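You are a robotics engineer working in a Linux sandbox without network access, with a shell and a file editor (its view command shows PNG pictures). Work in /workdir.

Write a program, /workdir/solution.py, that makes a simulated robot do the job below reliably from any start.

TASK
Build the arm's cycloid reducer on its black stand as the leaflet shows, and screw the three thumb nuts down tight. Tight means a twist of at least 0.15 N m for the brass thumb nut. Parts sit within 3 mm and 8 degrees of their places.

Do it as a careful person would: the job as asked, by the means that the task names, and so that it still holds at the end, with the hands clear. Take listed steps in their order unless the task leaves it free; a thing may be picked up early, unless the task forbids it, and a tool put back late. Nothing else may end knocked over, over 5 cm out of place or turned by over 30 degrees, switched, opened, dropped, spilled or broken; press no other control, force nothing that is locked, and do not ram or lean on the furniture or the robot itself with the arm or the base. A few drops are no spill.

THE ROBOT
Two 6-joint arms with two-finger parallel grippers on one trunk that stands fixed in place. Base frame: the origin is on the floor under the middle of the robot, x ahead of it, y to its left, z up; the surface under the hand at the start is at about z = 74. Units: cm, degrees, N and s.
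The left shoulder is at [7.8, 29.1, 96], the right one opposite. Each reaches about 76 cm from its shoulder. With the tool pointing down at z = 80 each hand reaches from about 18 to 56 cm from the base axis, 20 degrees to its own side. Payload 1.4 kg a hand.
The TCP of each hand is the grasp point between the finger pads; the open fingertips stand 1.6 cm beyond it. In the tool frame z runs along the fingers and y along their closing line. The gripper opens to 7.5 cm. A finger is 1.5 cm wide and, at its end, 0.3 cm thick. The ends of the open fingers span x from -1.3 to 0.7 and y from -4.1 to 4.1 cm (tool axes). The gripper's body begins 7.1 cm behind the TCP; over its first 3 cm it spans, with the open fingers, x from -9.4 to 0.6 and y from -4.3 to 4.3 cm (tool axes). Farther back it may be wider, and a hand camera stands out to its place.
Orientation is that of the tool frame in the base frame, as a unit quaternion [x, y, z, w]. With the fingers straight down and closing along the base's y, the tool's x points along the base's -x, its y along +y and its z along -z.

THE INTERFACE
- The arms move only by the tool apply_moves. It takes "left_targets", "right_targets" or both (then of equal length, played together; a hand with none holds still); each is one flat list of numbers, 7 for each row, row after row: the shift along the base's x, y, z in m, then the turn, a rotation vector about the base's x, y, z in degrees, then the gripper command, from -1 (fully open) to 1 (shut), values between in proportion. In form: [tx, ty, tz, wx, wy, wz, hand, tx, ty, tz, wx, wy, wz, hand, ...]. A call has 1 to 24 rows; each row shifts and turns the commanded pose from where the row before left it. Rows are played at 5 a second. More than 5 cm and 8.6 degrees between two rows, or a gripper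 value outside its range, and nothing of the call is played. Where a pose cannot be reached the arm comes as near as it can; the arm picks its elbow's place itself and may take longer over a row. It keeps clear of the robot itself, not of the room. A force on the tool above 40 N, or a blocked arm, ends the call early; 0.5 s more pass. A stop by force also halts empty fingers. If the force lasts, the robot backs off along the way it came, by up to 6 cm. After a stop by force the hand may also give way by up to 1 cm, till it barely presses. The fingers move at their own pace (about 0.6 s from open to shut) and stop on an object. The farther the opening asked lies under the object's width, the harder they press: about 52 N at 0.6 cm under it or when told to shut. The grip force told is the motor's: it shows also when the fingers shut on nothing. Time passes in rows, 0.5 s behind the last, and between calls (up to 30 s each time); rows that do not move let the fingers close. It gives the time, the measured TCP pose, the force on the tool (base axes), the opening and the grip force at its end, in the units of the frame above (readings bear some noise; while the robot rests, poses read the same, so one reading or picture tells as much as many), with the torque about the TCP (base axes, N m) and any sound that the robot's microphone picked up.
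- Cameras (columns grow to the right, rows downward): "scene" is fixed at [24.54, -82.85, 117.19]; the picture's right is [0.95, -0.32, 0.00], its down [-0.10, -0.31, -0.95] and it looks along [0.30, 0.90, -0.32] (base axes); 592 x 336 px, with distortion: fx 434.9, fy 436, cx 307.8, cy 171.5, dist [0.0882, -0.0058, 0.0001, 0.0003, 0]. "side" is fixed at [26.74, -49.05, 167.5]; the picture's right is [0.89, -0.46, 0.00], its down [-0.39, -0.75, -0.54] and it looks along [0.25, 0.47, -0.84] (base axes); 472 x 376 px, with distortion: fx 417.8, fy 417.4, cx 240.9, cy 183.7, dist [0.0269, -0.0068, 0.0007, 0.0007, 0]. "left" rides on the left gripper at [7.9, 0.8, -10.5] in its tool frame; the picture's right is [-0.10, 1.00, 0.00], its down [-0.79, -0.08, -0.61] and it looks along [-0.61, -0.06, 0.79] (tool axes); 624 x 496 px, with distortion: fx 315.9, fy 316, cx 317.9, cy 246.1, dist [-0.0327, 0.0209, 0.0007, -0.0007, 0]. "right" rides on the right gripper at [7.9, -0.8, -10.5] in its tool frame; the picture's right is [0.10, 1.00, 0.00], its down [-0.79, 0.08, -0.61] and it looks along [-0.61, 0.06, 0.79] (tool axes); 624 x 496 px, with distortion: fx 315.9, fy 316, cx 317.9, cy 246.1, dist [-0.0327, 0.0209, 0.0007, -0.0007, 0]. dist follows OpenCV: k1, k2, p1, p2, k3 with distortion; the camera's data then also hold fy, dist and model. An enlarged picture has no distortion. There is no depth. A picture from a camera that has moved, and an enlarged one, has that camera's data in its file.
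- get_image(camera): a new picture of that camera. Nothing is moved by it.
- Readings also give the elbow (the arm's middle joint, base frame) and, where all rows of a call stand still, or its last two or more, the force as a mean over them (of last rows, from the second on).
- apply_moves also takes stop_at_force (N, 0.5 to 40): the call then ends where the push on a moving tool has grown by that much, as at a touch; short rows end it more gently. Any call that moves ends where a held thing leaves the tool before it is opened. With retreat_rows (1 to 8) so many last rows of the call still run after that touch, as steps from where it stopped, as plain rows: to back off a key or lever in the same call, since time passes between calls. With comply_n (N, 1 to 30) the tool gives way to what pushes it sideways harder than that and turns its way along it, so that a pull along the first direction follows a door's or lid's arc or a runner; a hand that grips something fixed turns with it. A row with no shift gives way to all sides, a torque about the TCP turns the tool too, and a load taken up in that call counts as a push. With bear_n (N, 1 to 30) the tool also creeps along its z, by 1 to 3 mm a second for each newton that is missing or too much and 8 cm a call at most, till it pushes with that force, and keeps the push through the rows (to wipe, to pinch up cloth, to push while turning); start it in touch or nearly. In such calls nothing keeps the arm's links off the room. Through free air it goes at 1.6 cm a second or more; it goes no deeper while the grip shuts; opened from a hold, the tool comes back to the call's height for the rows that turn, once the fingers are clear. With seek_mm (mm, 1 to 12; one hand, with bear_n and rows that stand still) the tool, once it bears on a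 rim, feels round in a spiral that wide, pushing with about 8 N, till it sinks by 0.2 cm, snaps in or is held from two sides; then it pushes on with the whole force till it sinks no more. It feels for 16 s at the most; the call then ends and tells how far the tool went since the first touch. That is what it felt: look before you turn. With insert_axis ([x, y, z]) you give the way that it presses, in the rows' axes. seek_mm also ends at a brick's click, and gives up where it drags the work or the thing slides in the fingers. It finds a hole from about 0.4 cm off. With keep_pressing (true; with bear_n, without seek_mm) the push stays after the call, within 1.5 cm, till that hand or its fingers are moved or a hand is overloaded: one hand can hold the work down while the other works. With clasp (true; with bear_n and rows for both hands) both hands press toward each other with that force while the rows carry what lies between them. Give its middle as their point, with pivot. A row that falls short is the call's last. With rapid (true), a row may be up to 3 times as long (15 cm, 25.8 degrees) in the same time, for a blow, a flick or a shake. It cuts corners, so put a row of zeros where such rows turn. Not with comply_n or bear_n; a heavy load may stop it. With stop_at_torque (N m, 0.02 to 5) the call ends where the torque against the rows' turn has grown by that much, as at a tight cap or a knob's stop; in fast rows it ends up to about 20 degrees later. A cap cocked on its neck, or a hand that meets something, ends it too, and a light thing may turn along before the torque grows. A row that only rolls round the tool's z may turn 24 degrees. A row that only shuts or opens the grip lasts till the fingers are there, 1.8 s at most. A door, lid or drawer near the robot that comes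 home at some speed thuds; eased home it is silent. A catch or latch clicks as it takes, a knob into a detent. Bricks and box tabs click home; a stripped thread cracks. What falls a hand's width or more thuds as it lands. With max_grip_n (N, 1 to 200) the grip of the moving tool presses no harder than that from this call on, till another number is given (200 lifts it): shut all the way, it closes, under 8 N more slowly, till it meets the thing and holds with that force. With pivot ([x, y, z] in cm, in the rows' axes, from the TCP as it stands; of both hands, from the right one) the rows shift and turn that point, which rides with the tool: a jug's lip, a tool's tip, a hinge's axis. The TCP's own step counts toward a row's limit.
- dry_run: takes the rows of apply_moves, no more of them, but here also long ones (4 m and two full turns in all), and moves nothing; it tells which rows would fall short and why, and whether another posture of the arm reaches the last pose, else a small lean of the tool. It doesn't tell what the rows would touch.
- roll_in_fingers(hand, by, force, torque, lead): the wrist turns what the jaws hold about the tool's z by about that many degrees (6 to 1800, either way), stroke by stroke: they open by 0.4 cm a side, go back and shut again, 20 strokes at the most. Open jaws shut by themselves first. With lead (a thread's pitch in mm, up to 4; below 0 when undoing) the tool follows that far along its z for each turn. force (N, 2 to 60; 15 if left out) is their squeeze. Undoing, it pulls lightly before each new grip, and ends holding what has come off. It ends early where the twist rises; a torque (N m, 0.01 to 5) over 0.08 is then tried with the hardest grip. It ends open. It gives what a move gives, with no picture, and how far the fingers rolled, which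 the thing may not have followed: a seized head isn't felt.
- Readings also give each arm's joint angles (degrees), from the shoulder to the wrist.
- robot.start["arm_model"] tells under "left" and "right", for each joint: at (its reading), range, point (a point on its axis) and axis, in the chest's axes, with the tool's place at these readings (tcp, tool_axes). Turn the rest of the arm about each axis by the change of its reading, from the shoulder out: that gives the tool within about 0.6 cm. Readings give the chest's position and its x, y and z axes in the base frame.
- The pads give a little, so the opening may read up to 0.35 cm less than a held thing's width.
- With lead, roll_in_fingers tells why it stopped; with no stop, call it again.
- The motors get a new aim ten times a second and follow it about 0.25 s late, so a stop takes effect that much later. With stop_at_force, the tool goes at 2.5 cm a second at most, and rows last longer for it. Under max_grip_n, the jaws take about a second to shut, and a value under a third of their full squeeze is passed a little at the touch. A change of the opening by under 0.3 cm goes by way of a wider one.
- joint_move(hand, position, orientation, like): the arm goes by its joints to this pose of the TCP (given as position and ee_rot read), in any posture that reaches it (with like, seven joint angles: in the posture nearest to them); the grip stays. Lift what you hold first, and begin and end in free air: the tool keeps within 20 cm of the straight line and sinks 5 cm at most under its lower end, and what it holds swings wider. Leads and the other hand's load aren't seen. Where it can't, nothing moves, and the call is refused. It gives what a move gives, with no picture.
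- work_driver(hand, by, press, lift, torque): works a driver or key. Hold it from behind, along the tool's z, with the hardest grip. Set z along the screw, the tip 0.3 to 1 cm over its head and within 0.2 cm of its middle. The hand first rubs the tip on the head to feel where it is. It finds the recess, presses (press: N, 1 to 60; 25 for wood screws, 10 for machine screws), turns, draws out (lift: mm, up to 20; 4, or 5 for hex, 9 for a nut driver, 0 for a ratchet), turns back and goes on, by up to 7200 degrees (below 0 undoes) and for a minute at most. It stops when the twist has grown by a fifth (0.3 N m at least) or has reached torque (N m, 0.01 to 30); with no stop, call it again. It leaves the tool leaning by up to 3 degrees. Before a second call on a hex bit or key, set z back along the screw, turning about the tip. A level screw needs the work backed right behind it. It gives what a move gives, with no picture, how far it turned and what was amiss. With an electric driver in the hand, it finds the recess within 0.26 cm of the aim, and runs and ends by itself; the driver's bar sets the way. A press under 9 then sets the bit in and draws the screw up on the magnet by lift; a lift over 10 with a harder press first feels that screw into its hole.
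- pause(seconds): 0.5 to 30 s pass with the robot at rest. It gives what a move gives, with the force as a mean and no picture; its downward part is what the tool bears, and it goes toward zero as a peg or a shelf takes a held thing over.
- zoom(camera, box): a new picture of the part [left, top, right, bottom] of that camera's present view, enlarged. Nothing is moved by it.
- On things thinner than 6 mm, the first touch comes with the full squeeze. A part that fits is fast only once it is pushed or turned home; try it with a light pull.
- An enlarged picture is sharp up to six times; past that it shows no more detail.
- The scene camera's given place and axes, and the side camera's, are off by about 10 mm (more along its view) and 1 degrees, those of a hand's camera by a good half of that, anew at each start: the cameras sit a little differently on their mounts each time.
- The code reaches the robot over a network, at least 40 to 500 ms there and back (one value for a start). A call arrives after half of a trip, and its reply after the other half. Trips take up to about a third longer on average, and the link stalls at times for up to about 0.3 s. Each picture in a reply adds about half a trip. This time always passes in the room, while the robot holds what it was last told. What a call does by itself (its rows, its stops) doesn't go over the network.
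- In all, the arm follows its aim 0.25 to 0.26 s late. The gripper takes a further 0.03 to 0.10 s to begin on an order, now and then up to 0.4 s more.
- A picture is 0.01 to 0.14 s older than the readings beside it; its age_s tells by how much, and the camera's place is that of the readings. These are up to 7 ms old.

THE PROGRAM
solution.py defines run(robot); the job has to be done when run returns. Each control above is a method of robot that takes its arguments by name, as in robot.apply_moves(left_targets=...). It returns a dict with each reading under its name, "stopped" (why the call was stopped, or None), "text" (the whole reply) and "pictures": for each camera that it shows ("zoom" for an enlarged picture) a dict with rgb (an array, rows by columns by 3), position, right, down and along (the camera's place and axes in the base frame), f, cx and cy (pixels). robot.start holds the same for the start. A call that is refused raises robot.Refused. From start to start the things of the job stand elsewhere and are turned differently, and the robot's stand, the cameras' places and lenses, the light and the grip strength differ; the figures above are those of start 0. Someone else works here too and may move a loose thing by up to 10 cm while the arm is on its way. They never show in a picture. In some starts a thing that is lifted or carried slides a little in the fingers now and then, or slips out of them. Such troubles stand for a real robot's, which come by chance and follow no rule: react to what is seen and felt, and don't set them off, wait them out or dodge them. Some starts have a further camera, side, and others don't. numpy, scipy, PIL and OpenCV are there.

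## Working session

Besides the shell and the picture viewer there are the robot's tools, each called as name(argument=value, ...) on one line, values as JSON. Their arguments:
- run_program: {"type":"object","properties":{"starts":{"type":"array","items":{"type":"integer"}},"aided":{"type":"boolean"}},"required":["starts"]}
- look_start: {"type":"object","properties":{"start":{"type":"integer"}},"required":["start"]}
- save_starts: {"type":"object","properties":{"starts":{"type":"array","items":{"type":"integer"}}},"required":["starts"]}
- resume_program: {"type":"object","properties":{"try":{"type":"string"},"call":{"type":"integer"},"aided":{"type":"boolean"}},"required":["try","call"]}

Start 0 reads:
time: 0.0
left_position: [28.71, 17.28, 100.06]
left_ee_rot: [0.002, 1.0, 0.003, 0.004]
left_force: [-0.4, 0.3, 0.5]
left_ft_torque: [-0.01, -0.01, 0.01]
left_finger_gap: 7.5
left_grip_force: 0.1
left_joint angles: [25.4, 5.8, 0.0, 93.7, 80.2, 90.5, 25.2]
left_elbow: [10.18, 28.0, 122.29]
right_position: [24.85, -11.54, 102.33]
right_ee_rot: [-0.003, 1.0, -0.001, 0.003]
right_force: [0.3, -1.2, -0.3]
right_ft_torque: [0.01, 0.02, 0.04]
right_finger_gap: 7.5
right_grip_force: 0.1
right_joint angles: [38.6, 6.0, 0.0, 88.4, 85.5, 90.3, 38.4]
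right_elbow: [9.72, -27.01, 122.3]
chest position: [-0.01, -0.0, 96.0]
chest axes: [[1.0, 0.0, 0.0], [0.0, 1.0, 0.0], [0.0, 0.0, 1.0]]
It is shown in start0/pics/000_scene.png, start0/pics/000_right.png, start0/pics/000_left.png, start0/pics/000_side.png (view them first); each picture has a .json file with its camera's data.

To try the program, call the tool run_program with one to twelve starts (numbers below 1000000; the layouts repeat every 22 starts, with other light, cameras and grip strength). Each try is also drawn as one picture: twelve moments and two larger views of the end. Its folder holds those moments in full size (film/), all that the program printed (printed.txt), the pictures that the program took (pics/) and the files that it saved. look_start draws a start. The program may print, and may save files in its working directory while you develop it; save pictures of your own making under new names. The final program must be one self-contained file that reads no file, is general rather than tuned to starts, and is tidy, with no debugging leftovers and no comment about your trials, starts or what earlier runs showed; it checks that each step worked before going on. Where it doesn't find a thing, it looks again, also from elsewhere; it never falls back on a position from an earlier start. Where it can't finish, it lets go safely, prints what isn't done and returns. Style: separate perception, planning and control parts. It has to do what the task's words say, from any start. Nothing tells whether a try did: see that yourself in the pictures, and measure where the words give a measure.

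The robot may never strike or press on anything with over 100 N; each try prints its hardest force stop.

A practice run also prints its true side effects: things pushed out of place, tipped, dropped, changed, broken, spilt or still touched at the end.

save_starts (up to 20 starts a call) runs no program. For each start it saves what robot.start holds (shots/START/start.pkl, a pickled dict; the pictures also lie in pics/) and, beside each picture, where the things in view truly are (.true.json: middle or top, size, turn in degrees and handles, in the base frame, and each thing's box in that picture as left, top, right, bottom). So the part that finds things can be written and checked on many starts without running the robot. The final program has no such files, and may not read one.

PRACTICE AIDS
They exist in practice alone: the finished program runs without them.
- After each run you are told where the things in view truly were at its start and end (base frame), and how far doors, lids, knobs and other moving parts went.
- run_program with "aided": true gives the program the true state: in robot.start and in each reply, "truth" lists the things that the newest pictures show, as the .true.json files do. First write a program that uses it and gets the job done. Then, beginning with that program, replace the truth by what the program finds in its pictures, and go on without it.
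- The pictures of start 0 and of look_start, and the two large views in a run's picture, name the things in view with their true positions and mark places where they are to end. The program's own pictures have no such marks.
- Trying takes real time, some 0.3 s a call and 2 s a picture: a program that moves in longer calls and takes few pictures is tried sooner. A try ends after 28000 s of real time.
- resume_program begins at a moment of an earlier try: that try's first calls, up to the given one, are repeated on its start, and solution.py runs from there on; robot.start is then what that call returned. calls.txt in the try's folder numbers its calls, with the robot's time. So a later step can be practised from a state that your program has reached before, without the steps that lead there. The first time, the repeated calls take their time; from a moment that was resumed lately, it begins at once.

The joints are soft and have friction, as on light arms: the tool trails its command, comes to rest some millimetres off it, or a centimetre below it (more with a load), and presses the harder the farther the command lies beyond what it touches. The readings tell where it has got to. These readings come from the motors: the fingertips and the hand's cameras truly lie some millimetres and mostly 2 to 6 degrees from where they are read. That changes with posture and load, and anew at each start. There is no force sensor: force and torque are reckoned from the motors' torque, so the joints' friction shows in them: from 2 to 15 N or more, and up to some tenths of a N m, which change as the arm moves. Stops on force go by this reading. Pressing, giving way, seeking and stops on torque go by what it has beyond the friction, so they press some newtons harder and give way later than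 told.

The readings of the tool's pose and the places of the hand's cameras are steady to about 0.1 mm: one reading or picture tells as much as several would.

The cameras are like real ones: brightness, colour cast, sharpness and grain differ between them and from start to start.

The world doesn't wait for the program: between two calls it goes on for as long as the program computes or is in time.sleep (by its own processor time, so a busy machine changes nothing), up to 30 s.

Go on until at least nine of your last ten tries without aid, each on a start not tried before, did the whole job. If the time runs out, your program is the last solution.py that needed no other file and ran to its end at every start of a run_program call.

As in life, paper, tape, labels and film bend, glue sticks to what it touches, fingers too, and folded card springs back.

```bash
cd /workdir; ls -laR . | head -50; cat start0/pics/*.json; nproc; free -g; python -c "import cv2, scipy, numpy; print(cv2.__version__, scipy.__version__, numpy.__version__)"
```

```text
.:
total 16
drwxr-xr-x  4 agent agent 4096 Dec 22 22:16 .
drwxr-xr-x 22 root  root  4096 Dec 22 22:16 ..
drwxr-xr-x  2 agent agent 4096 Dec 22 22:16 pics
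drwxr-xr-x  3 agent agent 4096 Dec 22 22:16 start0

./pics:
total 8
drwxr-xr-x 2 agent agent 4096 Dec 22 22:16 .
drwxr-xr-x 4 agent agent 4096 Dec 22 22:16 ..

./start0:
total 12
drwxr-xr-x 3 agent agent 4096 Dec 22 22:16 .
drwxr-xr-x 4 agent agent 4096 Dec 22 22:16 ..
drwxr-xr-x 2 agent agent 4096 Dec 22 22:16 pics

./start0/pics:
total 1340
drwxr-xr-x 2 agent agent   4096 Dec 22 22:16 .
drwxr-xr-x 3 agent agent   4096 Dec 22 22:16 ..
-rw-r--r-- 1 agent agent    273 Jan  1  1970 000_left.json
-rw-r--r-- 1 agent agent 381324 Jan  1  1970 000_left.png
-rw-r--r-- 1 agent agent    276 Jan  1  1970 000_right.json
-rw-r--r-- 1 agent agent 359872 Jan  1  1970 000_right.png
-rw-r--r-- 1 agent agent    273 Jan  1  1970 000_scene.json
-rw-r--r-- 1 agent agent 304513 Jan  1  1970 000_scene.png
-rw-r--r-- 1 agent agent    271 Jan  1  1970 000_side.json
-rw-r--r-- 1 agent agent 294674 Jan  1  1970 000_side.png
{"position": [20.76, 18.0, 110.44], "right": [0.1012, 0.9948, 0.0072], "down": [0.782, -0.084, 0.6177], "along": [0.6151, -0.0569, -0.7864], "f": 315.9, "cx": 317.9, "cy": 246.1, "fy": 316.0, "dist": [-0.0327, 0.0209, 0.0007, -0.0007, 0], "model": "radial", "age_s": 0.033}{"position": [16.95, -12.28, 112.81], "right": [-0.1024, 0.9948, -0.0023], "down": [0.7834, 0.082, 0.6162], "along": [0.6131, 0.0613, -0.7876], "f": 315.9, "cx": 317.9, "cy": 246.1, "fy": 316.0, "dist": [-0.0327, 0.0209, 0.0007, -0.0007, 0], "model": "radial", "age_s": 0.016}{"position": [24.54, -82.85, 117.19], "right": [0.9471, -0.321, 0.0], "down": [-0.1038, -0.3062, -0.9463], "along": [0.3038, 0.8962, -0.3233], "f": 434.9, "cx": 307.8, "cy": 171.5, "fy": 436.0, "dist": [0.0882, -0.0058, 0.0001, 0.0003, 0], "model": "radial", "age_s": 0.08}{"position": [26.74, -49.05, 167.5], "right": [0.8859, -0.464, 0.0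], "down": [-0.392, -0.7484, -0.535], "along": [0.2482, 0.4739, -0.8449], "f": 417.8, "cx": 240.9, "cy": 183.7, "fy": 417.4, "dist": [0.0269, -0.0068, 0.0007, 0.0007, 0], "model": "radial", "age_s": 0.065}2
               total        used        free      shared  buff/cache   available
Mem:               3           0           3           0           0           3
Swap:              0           0           0
4.12.0 1.16.1 2.3.5
```

View /workdir/start0/pics/000_scene.png

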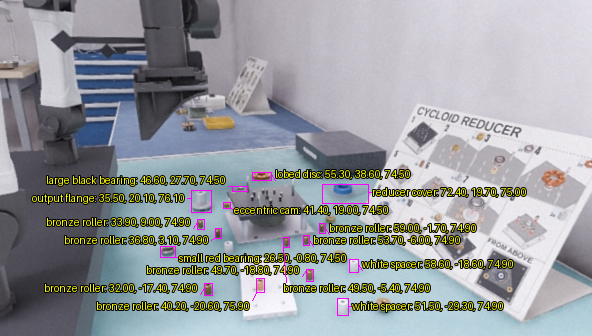

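View /workdir/start0/pics/000_right.png

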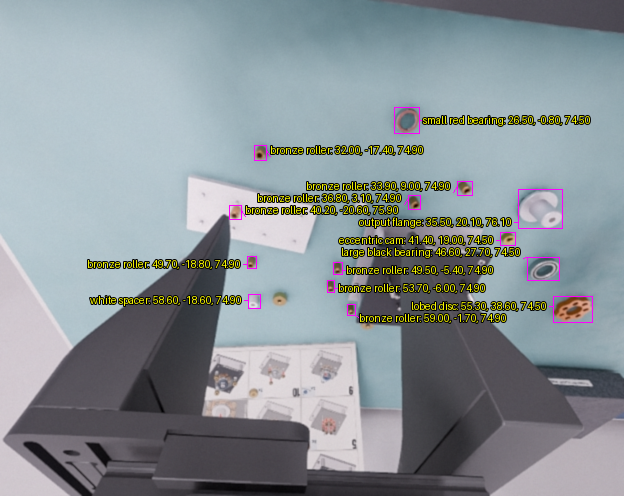

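View /workdir/start0/pics/000_left.png

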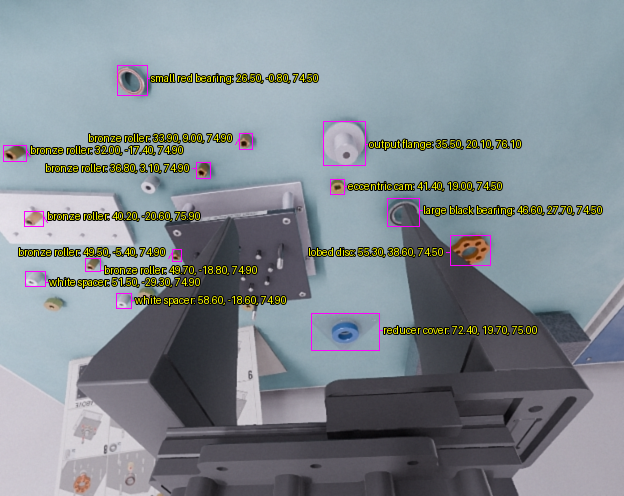

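View /workdir/start0/pics/000_side.png

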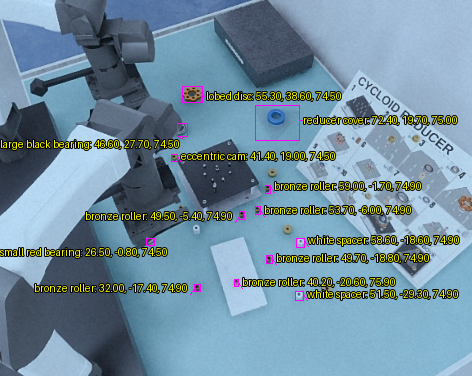

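save_starts(starts=[0,1,2,3,4,5,6,7,8,9,10,11,12,13,14,15,16,17,18,19])

```text
shots/0: start.pkl, pics/000_scene.true.json, pics/000_right.true.json, pics/000_left.true.json, pics/000_side.true.json
shots/1: start.pkl, pics/000_scene.true.json, pics/000_right.true.json, pics/000_left.true.json, pics/000_side.true.json
shots/2: start.pkl, pics/000_scene.true.json, pics/000_right.true.json, pics/000_left.true.json, pics/000_side.true.json
shots/3: start.pkl, pics/000_scene.true.json, pics/000_right.true.json, pics/000_left.true.json, pics/000_side.true.json
shots/4: start.pkl, pics/000_scene.true.json, pics/000_right.true.json, pics/000_left.true.json, pics/000_side.true.json
shots/5: start.pkl, pics/000_scene.true.json, pics/000_right.true.json, pics/000_left.true.json, pics/000_side.true.json
shots/6: start.pkl, pics/000_scene.true.json, pics/000_right.true.json, pics/000_left.true.json, pics/000_side.true.json
shots/7: start.pkl, pics/000_scene.true.json, pics/000_right.true.json, pics/000_left.true.json, pics/000_side.true.json
shots/8: start.pkl, pics/000_scene.true.json, pics/000_right.true.json, pics/000_left.true.json, pics/000_side.true.json
shots/9: start.pkl, pics/000_scene.true.json, pics/000_right.true.json, pics/000_left.true.json, pics/000_side.true.json
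shots/10: start.pkl, pics/000_scene.true.json, pics/000_right.true.json, pics/000_left.true.json, pics/000_side.true.json
shots/11: start.pkl, pics/000_scene.true.json, pics/000_right.true.json, pics/000_left.true.json, pics/000_side.true.json
shots/12: start.pkl, pics/000_scene.true.json, pics/000_right.true.json, pics/000_left.true.json, pics/000_side.true.json
shots/13: start.pkl, pics/000_scene.true.json, pics/000_right.true.json, pics/000_left.true.json, pics/000_side.true.json
shots/14: start.pkl, pics/000_scene.true.json, pics/000_right.true.json, pics/000_left.true.json, pics/000_side.true.json
shots/15: start.pkl, pics/000_scene.true.json, pics/000_right.true.json, pics/000_left.true.json, pics/000_side.true.json
shots/16: start.pkl, pics/000_scene.true.json, pics/000_right.true.json, pics/000_left.true.json, pics/000_side.true.json
shots/17: start.pkl, pics/000_scene.true.json, pics/000_right.true.json, pics/000_left.true.json, pics/000_side.true.json
shots/18: start.pkl, pics/000_scene.true.json, pics/000_right.true.json, pics/000_left.true.json, pics/000_side.true.json
shots/19: start.pkl, pics/000_scene.true.json, pics/000_right.true.json, pics/000_left.true.json, pics/000_side.true.json
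```

save_starts(starts=[20,21])

```text
shots/20: start.pkl, pics/000_scene.true.json, pics/000_right.true.json, pics/000_left.true.json, pics/000_side.true.json
shots/21: start.pkl, pics/000_scene.true.json, pics/000_right.true.json, pics/000_left.true.json, pics/000_side.true.json
```

```bash
cd /workdir; ls shots/0 shots/0/pics; cat shots/0/pics/000_scene.true.json; echo; cat shots/0/pics/000_left.true.json; python -c "
import pickle
d=pickle.load(open('shots/0/start.pkl','rb'))
for k,v in d.items():
    if k!='pictures': print(k, v)
for k,v in d['pictures'].items():
    print(k, {a:(b if a!='rgb' else b.shape) for a,b in v.items()})
"; pip list 2>/dev/null; which gcc g++ cc
```

```text
shots/0:
pics
start.pkl

shots/0/pics:
000_left.json
000_left.png
000_left.true.json
000_right.json
000_right.png
000_right.true.json
000_scene.json
000_scene.png
000_scene.true.json
000_side.json
000_side.png
000_side.true.json
{"time_s": 0.0, "things": [{"name": "eccentric cam", "centre": [41.4, 19.0, 74.5], "size": [1.7, 1.7, 1.0], "yaw": 7.0, "tilt": 0, "foot_top_z": [74.0, 75.0], "box": [223, 202, 230, 208]}, {"name": "small red bearing", "centre": [26.5, -0.8, 74.5], "size": [2.6, 2.6, 1.0], "yaw": 127.0, "tilt": 0, "foot_top_z": [74.0, 75.0], "box": [160, 246, 175, 257]}, {"name": "lobed disc", "centre": [55.3, 38.6, 74.5], "size": [5.7, 5.8, 1.0], "yaw": -25.0, "tilt": 0, "foot_top_z": [74.0, 75.0], "box": [252, 172, 271, 180]}, {"name": "bronze roller", "centre": [33.9, 9.0, 74.9], "size": [1.2, 1.2, 1.8], "yaw": 54.0, "tilt": 0, "foot_top_z": [74.0, 75.8], "box": [197, 219, 204, 229]}, {"name": "bronze roller", "centre": [49.7, -18.8, 74.9], "size": [1.2, 1.2, 1.8], "yaw": -14.0, "tilt": 0, "foot_top_z": [74.0, 75.8], "box": [306, 269, 313, 281]}, {"name": "bronze roller",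 "centre": [49.5, -5.4, 74.9], "size": [1.2, 1.2, 1.8], "yaw": -179.0, "tilt": 0, "foot_top_z": [74.0, 75.8], "box": [283, 237, 289, 247]}, {"name": "bronze roller", "centre": [32.0, -17.4, 74.9], "size": [1.2, 1.2, 1.8], "yaw": -54.0, "tilt": 0, "foot_top_z": [74.0, 75.8], "box": [204, 283, 212, 295]}, {"name": "bronze roller", "centre": [53.7, -6.0, 74.9], "size": [1.2, 1.2, 1.8], "yaw": -45.0, "tilt": 0, "foot_top_z": [74.0, 75.8], "box": [303, 235, 309, 245]}, {"name": "bronze roller", "centre": [40.2, -20.6, 75.9], "size": [1.2, 1.2, 1.8], "yaw": -166.0, "tilt": 0, "foot_top_z": [75.0, 76.8], "box": [256, 278, 264, 292]}, {"name": "bronze roller", "centre": [36.8, 3.1, 74.9], "size": [1.2, 1.2, 1.8], "yaw": 52.0, "tilt": 0, "foot_top_z": [74.0, 75.8], "box": [215, 228, 221, 238]}, {"name": "bronze roller", "centre": [59.0, -1.7, 74.9], "size": [1.2, 1.2, 1.8], "yaw": -89.0, "tilt": 0, "foot_top_z": [74.0, 75.8], "box": [319, 223, 325, 233]}, {"name": "output flange", "centre": [35.5, 20.1, 76.1], "size": [4.8, 4.8, 4.3], "yaw": 113.0, "tilt": 0, "foot_top_z": [74.0, 78.3], "box": [191, 190, 211, 212]}, {"name": "large black bearing", "centre": [46.6, 27.7, 74.5], "size": [4.2, 4.2, 1.1], "yaw": -23.0, "tilt": 0, "foot_top_z": [74.0, 75.1], "box": [232, 186, 247, 191]}, {"name": "reducer cover", "centre": [72.4, 19.7, 75.0], "size": [12.9, 11.5, 2.1], "yaw": 25.0, "tilt": 0, "foot_top_z": [74.0, 76.1], "box": [322, 184, 368, 203]}, {"name": "white spacer", "centre": [51.5, -29.3, 74.9], "size": [1.6, 1.6, 1.9], "yaw": -133.0, "tilt": 0, "foot_top_z": [74.0, 75.9], "box": [337, 298, 348, 315]}, {"name": "white spacer", "centre": [58.6, -18.6, 74.9], "size": [1.6, 1.6, 1.9], "yaw": 95.0, "tilt": 0, "foot_top_z": [74.0, 75.9], "box": [349, 259, 358, 272]}]}
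{"time_s": 0.0, "things": [{"name": "eccentric cam", "centre": [41.4, 19.0, 74.5], "size": [1.7, 1.7, 1.0], "yaw": 7.0, "tilt": 0, "foot_top_z": [74.0, 75.0], "box": [330, 179, 344, 194]}, {"name": "small red bearing", "centre": [26.5, -0.8, 74.5], "size": [2.6, 2.6, 1.0], "yaw": 127.0, "tilt": 0, "foot_top_z": [74.0, 75.0], "box": [117, 65, 147, 95]}, {"name": "lobed disc", "centre": [55.3, 38.6, 74.5], "size": [5.7, 5.8, 1.0], "yaw": -25.0, "tilt": 0, "foot_top_z": [74.0, 75.0], "box": [450, 235, 490, 265]}, {"name": "bronze roller", "centre": [33.9, 9.0, 74.9], "size": [1.2, 1.2, 1.8], "yaw": 54.0, "tilt": 0, "foot_top_z": [74.0, 75.8], "box": [239, 133, 252, 149]}, {"name": "bronze roller", "centre": [49.7, -18.8, 74.9], "size": [1.2, 1.2, 1.8], "yaw": -14.0, "tilt": 0, "foot_top_z": [74.0, 75.8], "box": [85, 258, 100, 271]}, {"name": "bronze roller", "centre": [49.5, -5.4, 74.9], "size": [1.2, 1.2, 1.8], "yaw": -179.0, "tilt": 0, "foot_top_z": [74.0, 75.8], "box": [172, 249, 181, 261]}, {"name": "bronze roller", "centre": [32.0, -17.4, 74.9], "size": [1.2, 1.2, 1.8], "yaw": -54.0, "tilt": 0, "foot_top_z": [74.0, 75.8], "box": [3, 145, 26, 161]}, {"name": "bronze roller", "centre": [53.7, -6.0, 74.9], "size": [1.2, 1.2, 1.8], "yaw": -45.0, "tilt": 0, "foot_top_z": [74.0, 75.8]}, {"name": "bronze roller", "centre": [40.2, -20.6, 75.9], "size": [1.2, 1.2, 1.8], "yaw": -166.0, "tilt": 0, "foot_top_z": [75.0, 76.8], "box": [24, 211, 43, 226]}, {"name": "bronze roller", "centre": [36.8, 3.1, 74.9], "size": [1.2, 1.2, 1.8], "yaw": 52.0, "tilt": 0, "foot_top_z": [74.0, 75.8], "box": [196, 162, 210, 178]}, {"name": "bronze roller", "centre": [59.0, -1.7, 74.9], "size": [1.2, 1.2, 1.8], "yaw": -89.0, "tilt": 0, "foot_top_z": [74.0, 75.8]}, {"name": "output flange", "centre":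 [35.5, 20.1, 76.1], "size": [4.8, 4.8, 4.3], "yaw": 113.0, "tilt": 0, "foot_top_z": [74.0, 78.3], "box": [323, 121, 365, 165]}, {"name": "large black bearing", "centre": [46.6, 27.7, 74.5], "size": [4.2, 4.2, 1.1], "yaw": -23.0, "tilt": 0, "foot_top_z": [74.0, 75.1], "box": [387, 198, 419, 226]}, {"name": "reducer cover", "centre": [72.4, 19.7, 75.0], "size": [12.9, 11.5, 2.1], "yaw": 25.0, "tilt": 0, "foot_top_z": [74.0, 76.1], "box": [311, 313, 379, 350]}, {"name": "white spacer", "centre": [51.5, -29.3, 74.9], "size": [1.6, 1.6, 1.9], "yaw": -133.0, "tilt": 0, "foot_top_z": [74.0, 75.9], "box": [25, 271, 45, 286]}, {"name": "white spacer", "centre": [58.6, -18.6, 74.9], "size": [1.6, 1.6, 1.9], "yaw": 95.0, "tilt": 0, "foot_top_z": [74.0, 75.9], "box": [116, 293, 131, 308]}]}stopped None
text time: 0.0
left_position: [28.71, 17.28, 100.06]
left_ee_rot: [0.002, 1.0, 0.003, 0.004]
left_force: [-0.4, 0.3, 0.5]
left_ft_torque: [-0.01, -0.01, 0.01]
left_finger_gap: 7.5
left_grip_force: 0.1
left_joint angles: [25.4, 5.8, 0.0, 93.7, 80.2, 90.5, 25.2]
left_elbow: [10.18, 28.0, 122.29]
right_position: [24.85, -11.54, 102.33]
right_ee_rot: [-0.003, 1.0, -0.001, 0.003]
right_force: [0.3, -1.2, -0.3]
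right_ft_torque: [0.01, 0.02, 0.04]
right_finger_gap: 7.5
right_grip_force: 0.1
right_joint angles: [38.6, 6.0, 0.0, 88.4, 85.5, 90.3, 38.4]
right_elbow: [9.72, -27.01, 122.3]
chest position: [-0.01, -0.0, 96.0]
chest axes: [[1.0, 0.0, 0.0], [0.0, 1.0, 0.0], [0.0, 0.0, 1.0]]
time 0.0
left_position [28.71, 17.28, 100.06]
left_ee_rot [0.002, 1.0, 0.003, 0.004]
left_force [-0.4, 0.3, 0.5]
left_ft_torque [-0.01, -0.01, 0.01]
left_finger_gap 7.5
left_grip_force 0.1
left_joint angles [25.4, 5.8, 0.0, 93.7, 80.2, 90.5, 25.2]
left_elbow [10.18, 28.0, 122.29]
right_position [24.85, -11.54, 102.33]
right_ee_rot [-0.003, 1.0, -0.001, 0.003]
right_force [0.3, -1.2, -0.3]
right_ft_torque [0.01, 0.02, 0.04]
right_finger_gap 7.5
right_grip_force 0.1
right_joint angles [38.6, 6.0, 0.0, 88.4, 85.5, 90.3, 38.4]
right_elbow [9.72, -27.01, 122.3]
chest position [-0.01, -0.0, 96.0]
chest axes [[1.0, 0.0, 0.0], [0.0, 1.0, 0.0], [0.0, 0.0, 1.0]]
arm_model {'left': {'at': [25.41, 5.85, 0.0, 93.69, 80.22, 90.47, 25.19], 'range': [[-148.0, 173.0], [-88.0, 118.0], [0.0, 0.0], [2.0, 175.0], [-88.0, 88.0], [2.0, 178.0], [-118.0, 118.0]], 'point': [[6.0, 30.0, -4.09], [7.81, 29.14, 0.0], [7.81, 29.14, 0.0], [10.24, 27.98, 26.26], [32.96, 17.19, 28.12], [36.55, 15.48, 20.74], [33.01, 17.2, 17.19]], 'axis': [[0.0, 0.0, -1.0], [0.4292, 0.9032, 0.0], [0.0, 0.0, 0.0], [0.4292, 0.9032, 0.0], [0.4292, 0.9032, 0.0], [0.9032, -0.4292, 0.0042], [-0.0074, -0.0057, 1.0]], 'slides': [False, False, False, False, False, False, False], 'tcp': [28.71, 17.29, 4.06], 'tool_axes': [[-1.0, 0.0039, -0.0073], [0.0038, 1.0, 0.0057], [0.0074, 0.0057, -1.0]]}, 'right': {'at': [38.63, 5.95, 0.0, 88.36, 85.53, 90.3, 38.36], 'range': [[-148.0, 173.0], [-88.0, 118.0], [0.0, 0.0], [2.0, 175.0], [-88.0, 88.0], [2.0, 178.0], [-118.0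, 118.0]], 'point': [[6.0, -30.0, -4.09], [7.56, -28.75, 0.0], [7.56, -28.75, 0.0], [9.7, -27.04, 26.26], [29.14, -11.51, 30.4], [32.24, -9.03, 23.01], [29.17, -11.5, 19.47]], 'axis': [[0.0, 0.0, 1.0], [-0.6243, 0.7812, 0.0], [0.0, 0.0, 0.0], [-0.6243, 0.7812, 0.0], [-0.6243, 0.7812, 0.0], [-0.7812, -0.6243, -0.0028], [0.0054, -0.0023, -1.0]], 'slides': [False, False, False, False, False, False, False], 'tcp': [24.84, -11.55, 6.34], 'tool_axes': [[-1.0, -0.0048, -0.0054], [-0.0048, 1.0, -0.0023], [0.0054, -0.0023, -1.0]]}}
scene {'position': array([ 24.54, -82.85, 117.19]), 'right': array([ 0.9471, -0.321 ,  0.    ]), 'down': array([-0.1038, -0.3062, -0.9463]), 'along': array([ 0.3038,  0.8962, -0.3233]), 'f': 434.9, 'cx': 307.8, 'cy': 171.5, 'fy': 436.0, 'dist': array([ 0.0882, -0.0058,  0.0001,  0.0003,  0.    ]), 'model': 'radial', 'age_s': 0.08, 'rgb': (336, 592, 3)}
right {'position': array([ 16.95, -12.28, 112.81]), 'right': array([-0.1024,  0.9948, -0.0023]), 'down': array([0.7834, 0.082 , 0.6162]), 'along': array([ 0.6131,  0.0613, -0.7876]), 'f': 315.9, 'cx': 317.9, 'cy': 246.1, 'fy': 316.0, 'dist': array([-0.0327,  0.0209,  0.0007, -0.0007,  0.    ]), 'model': 'radial', 'age_s': 0.016, 'rgb': (496, 624, 3)}
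left {'position': array([ 20.76,  18.  , 110.44]), 'right': array([0.1012, 0.9948, 0.0072]), 'down': array([ 0.782 , -0.084 ,  0.6177]), 'along': array([ 0.6151, -0.0569, -0.7864]), 'f': 315.9, 'cx': 317.9, 'cy': 246.1, 'fy': 316.0, 'dist': array([-0.0327,  0.0209,  0.0007, -0.0007,  0.    ]), 'model': 'radial', 'age_s': 0.033, 'rgb': (496, 624, 3)}
side {'position': array([ 26.74, -49.05, 167.5 ]), 'right': array([ 0.8859, -0.464 ,  0.    ]), 'down': array([-0.392 , -0.7484, -0.535 ]), 'along': array([ 0.2482,  0.4739, -0.8449]), 'f': 417.8, 'cx': 240.9, 'cy': 183.7, 'fy': 417.4, 'dist': array([ 0.0269, -0.0068,  0.0007,  0.0007,  0.    ]), 'model': 'radial', 'age_s': 0.065, 'rgb': (376, 472, 3)}which: no gcc in (/usr/local/sbin:/usr/local/bin:/usr/sbin:/usr/bin:/sbin:/bin)
which: no g++ in (/usr/local/sbin:/usr/local/bin:/usr/sbin:/usr/bin:/sbin:/bin)
which: no cc in (/usr/local/sbin:/usr/local/bin:/usr/sbin:/usr/bin:/sbin:/bin)
```

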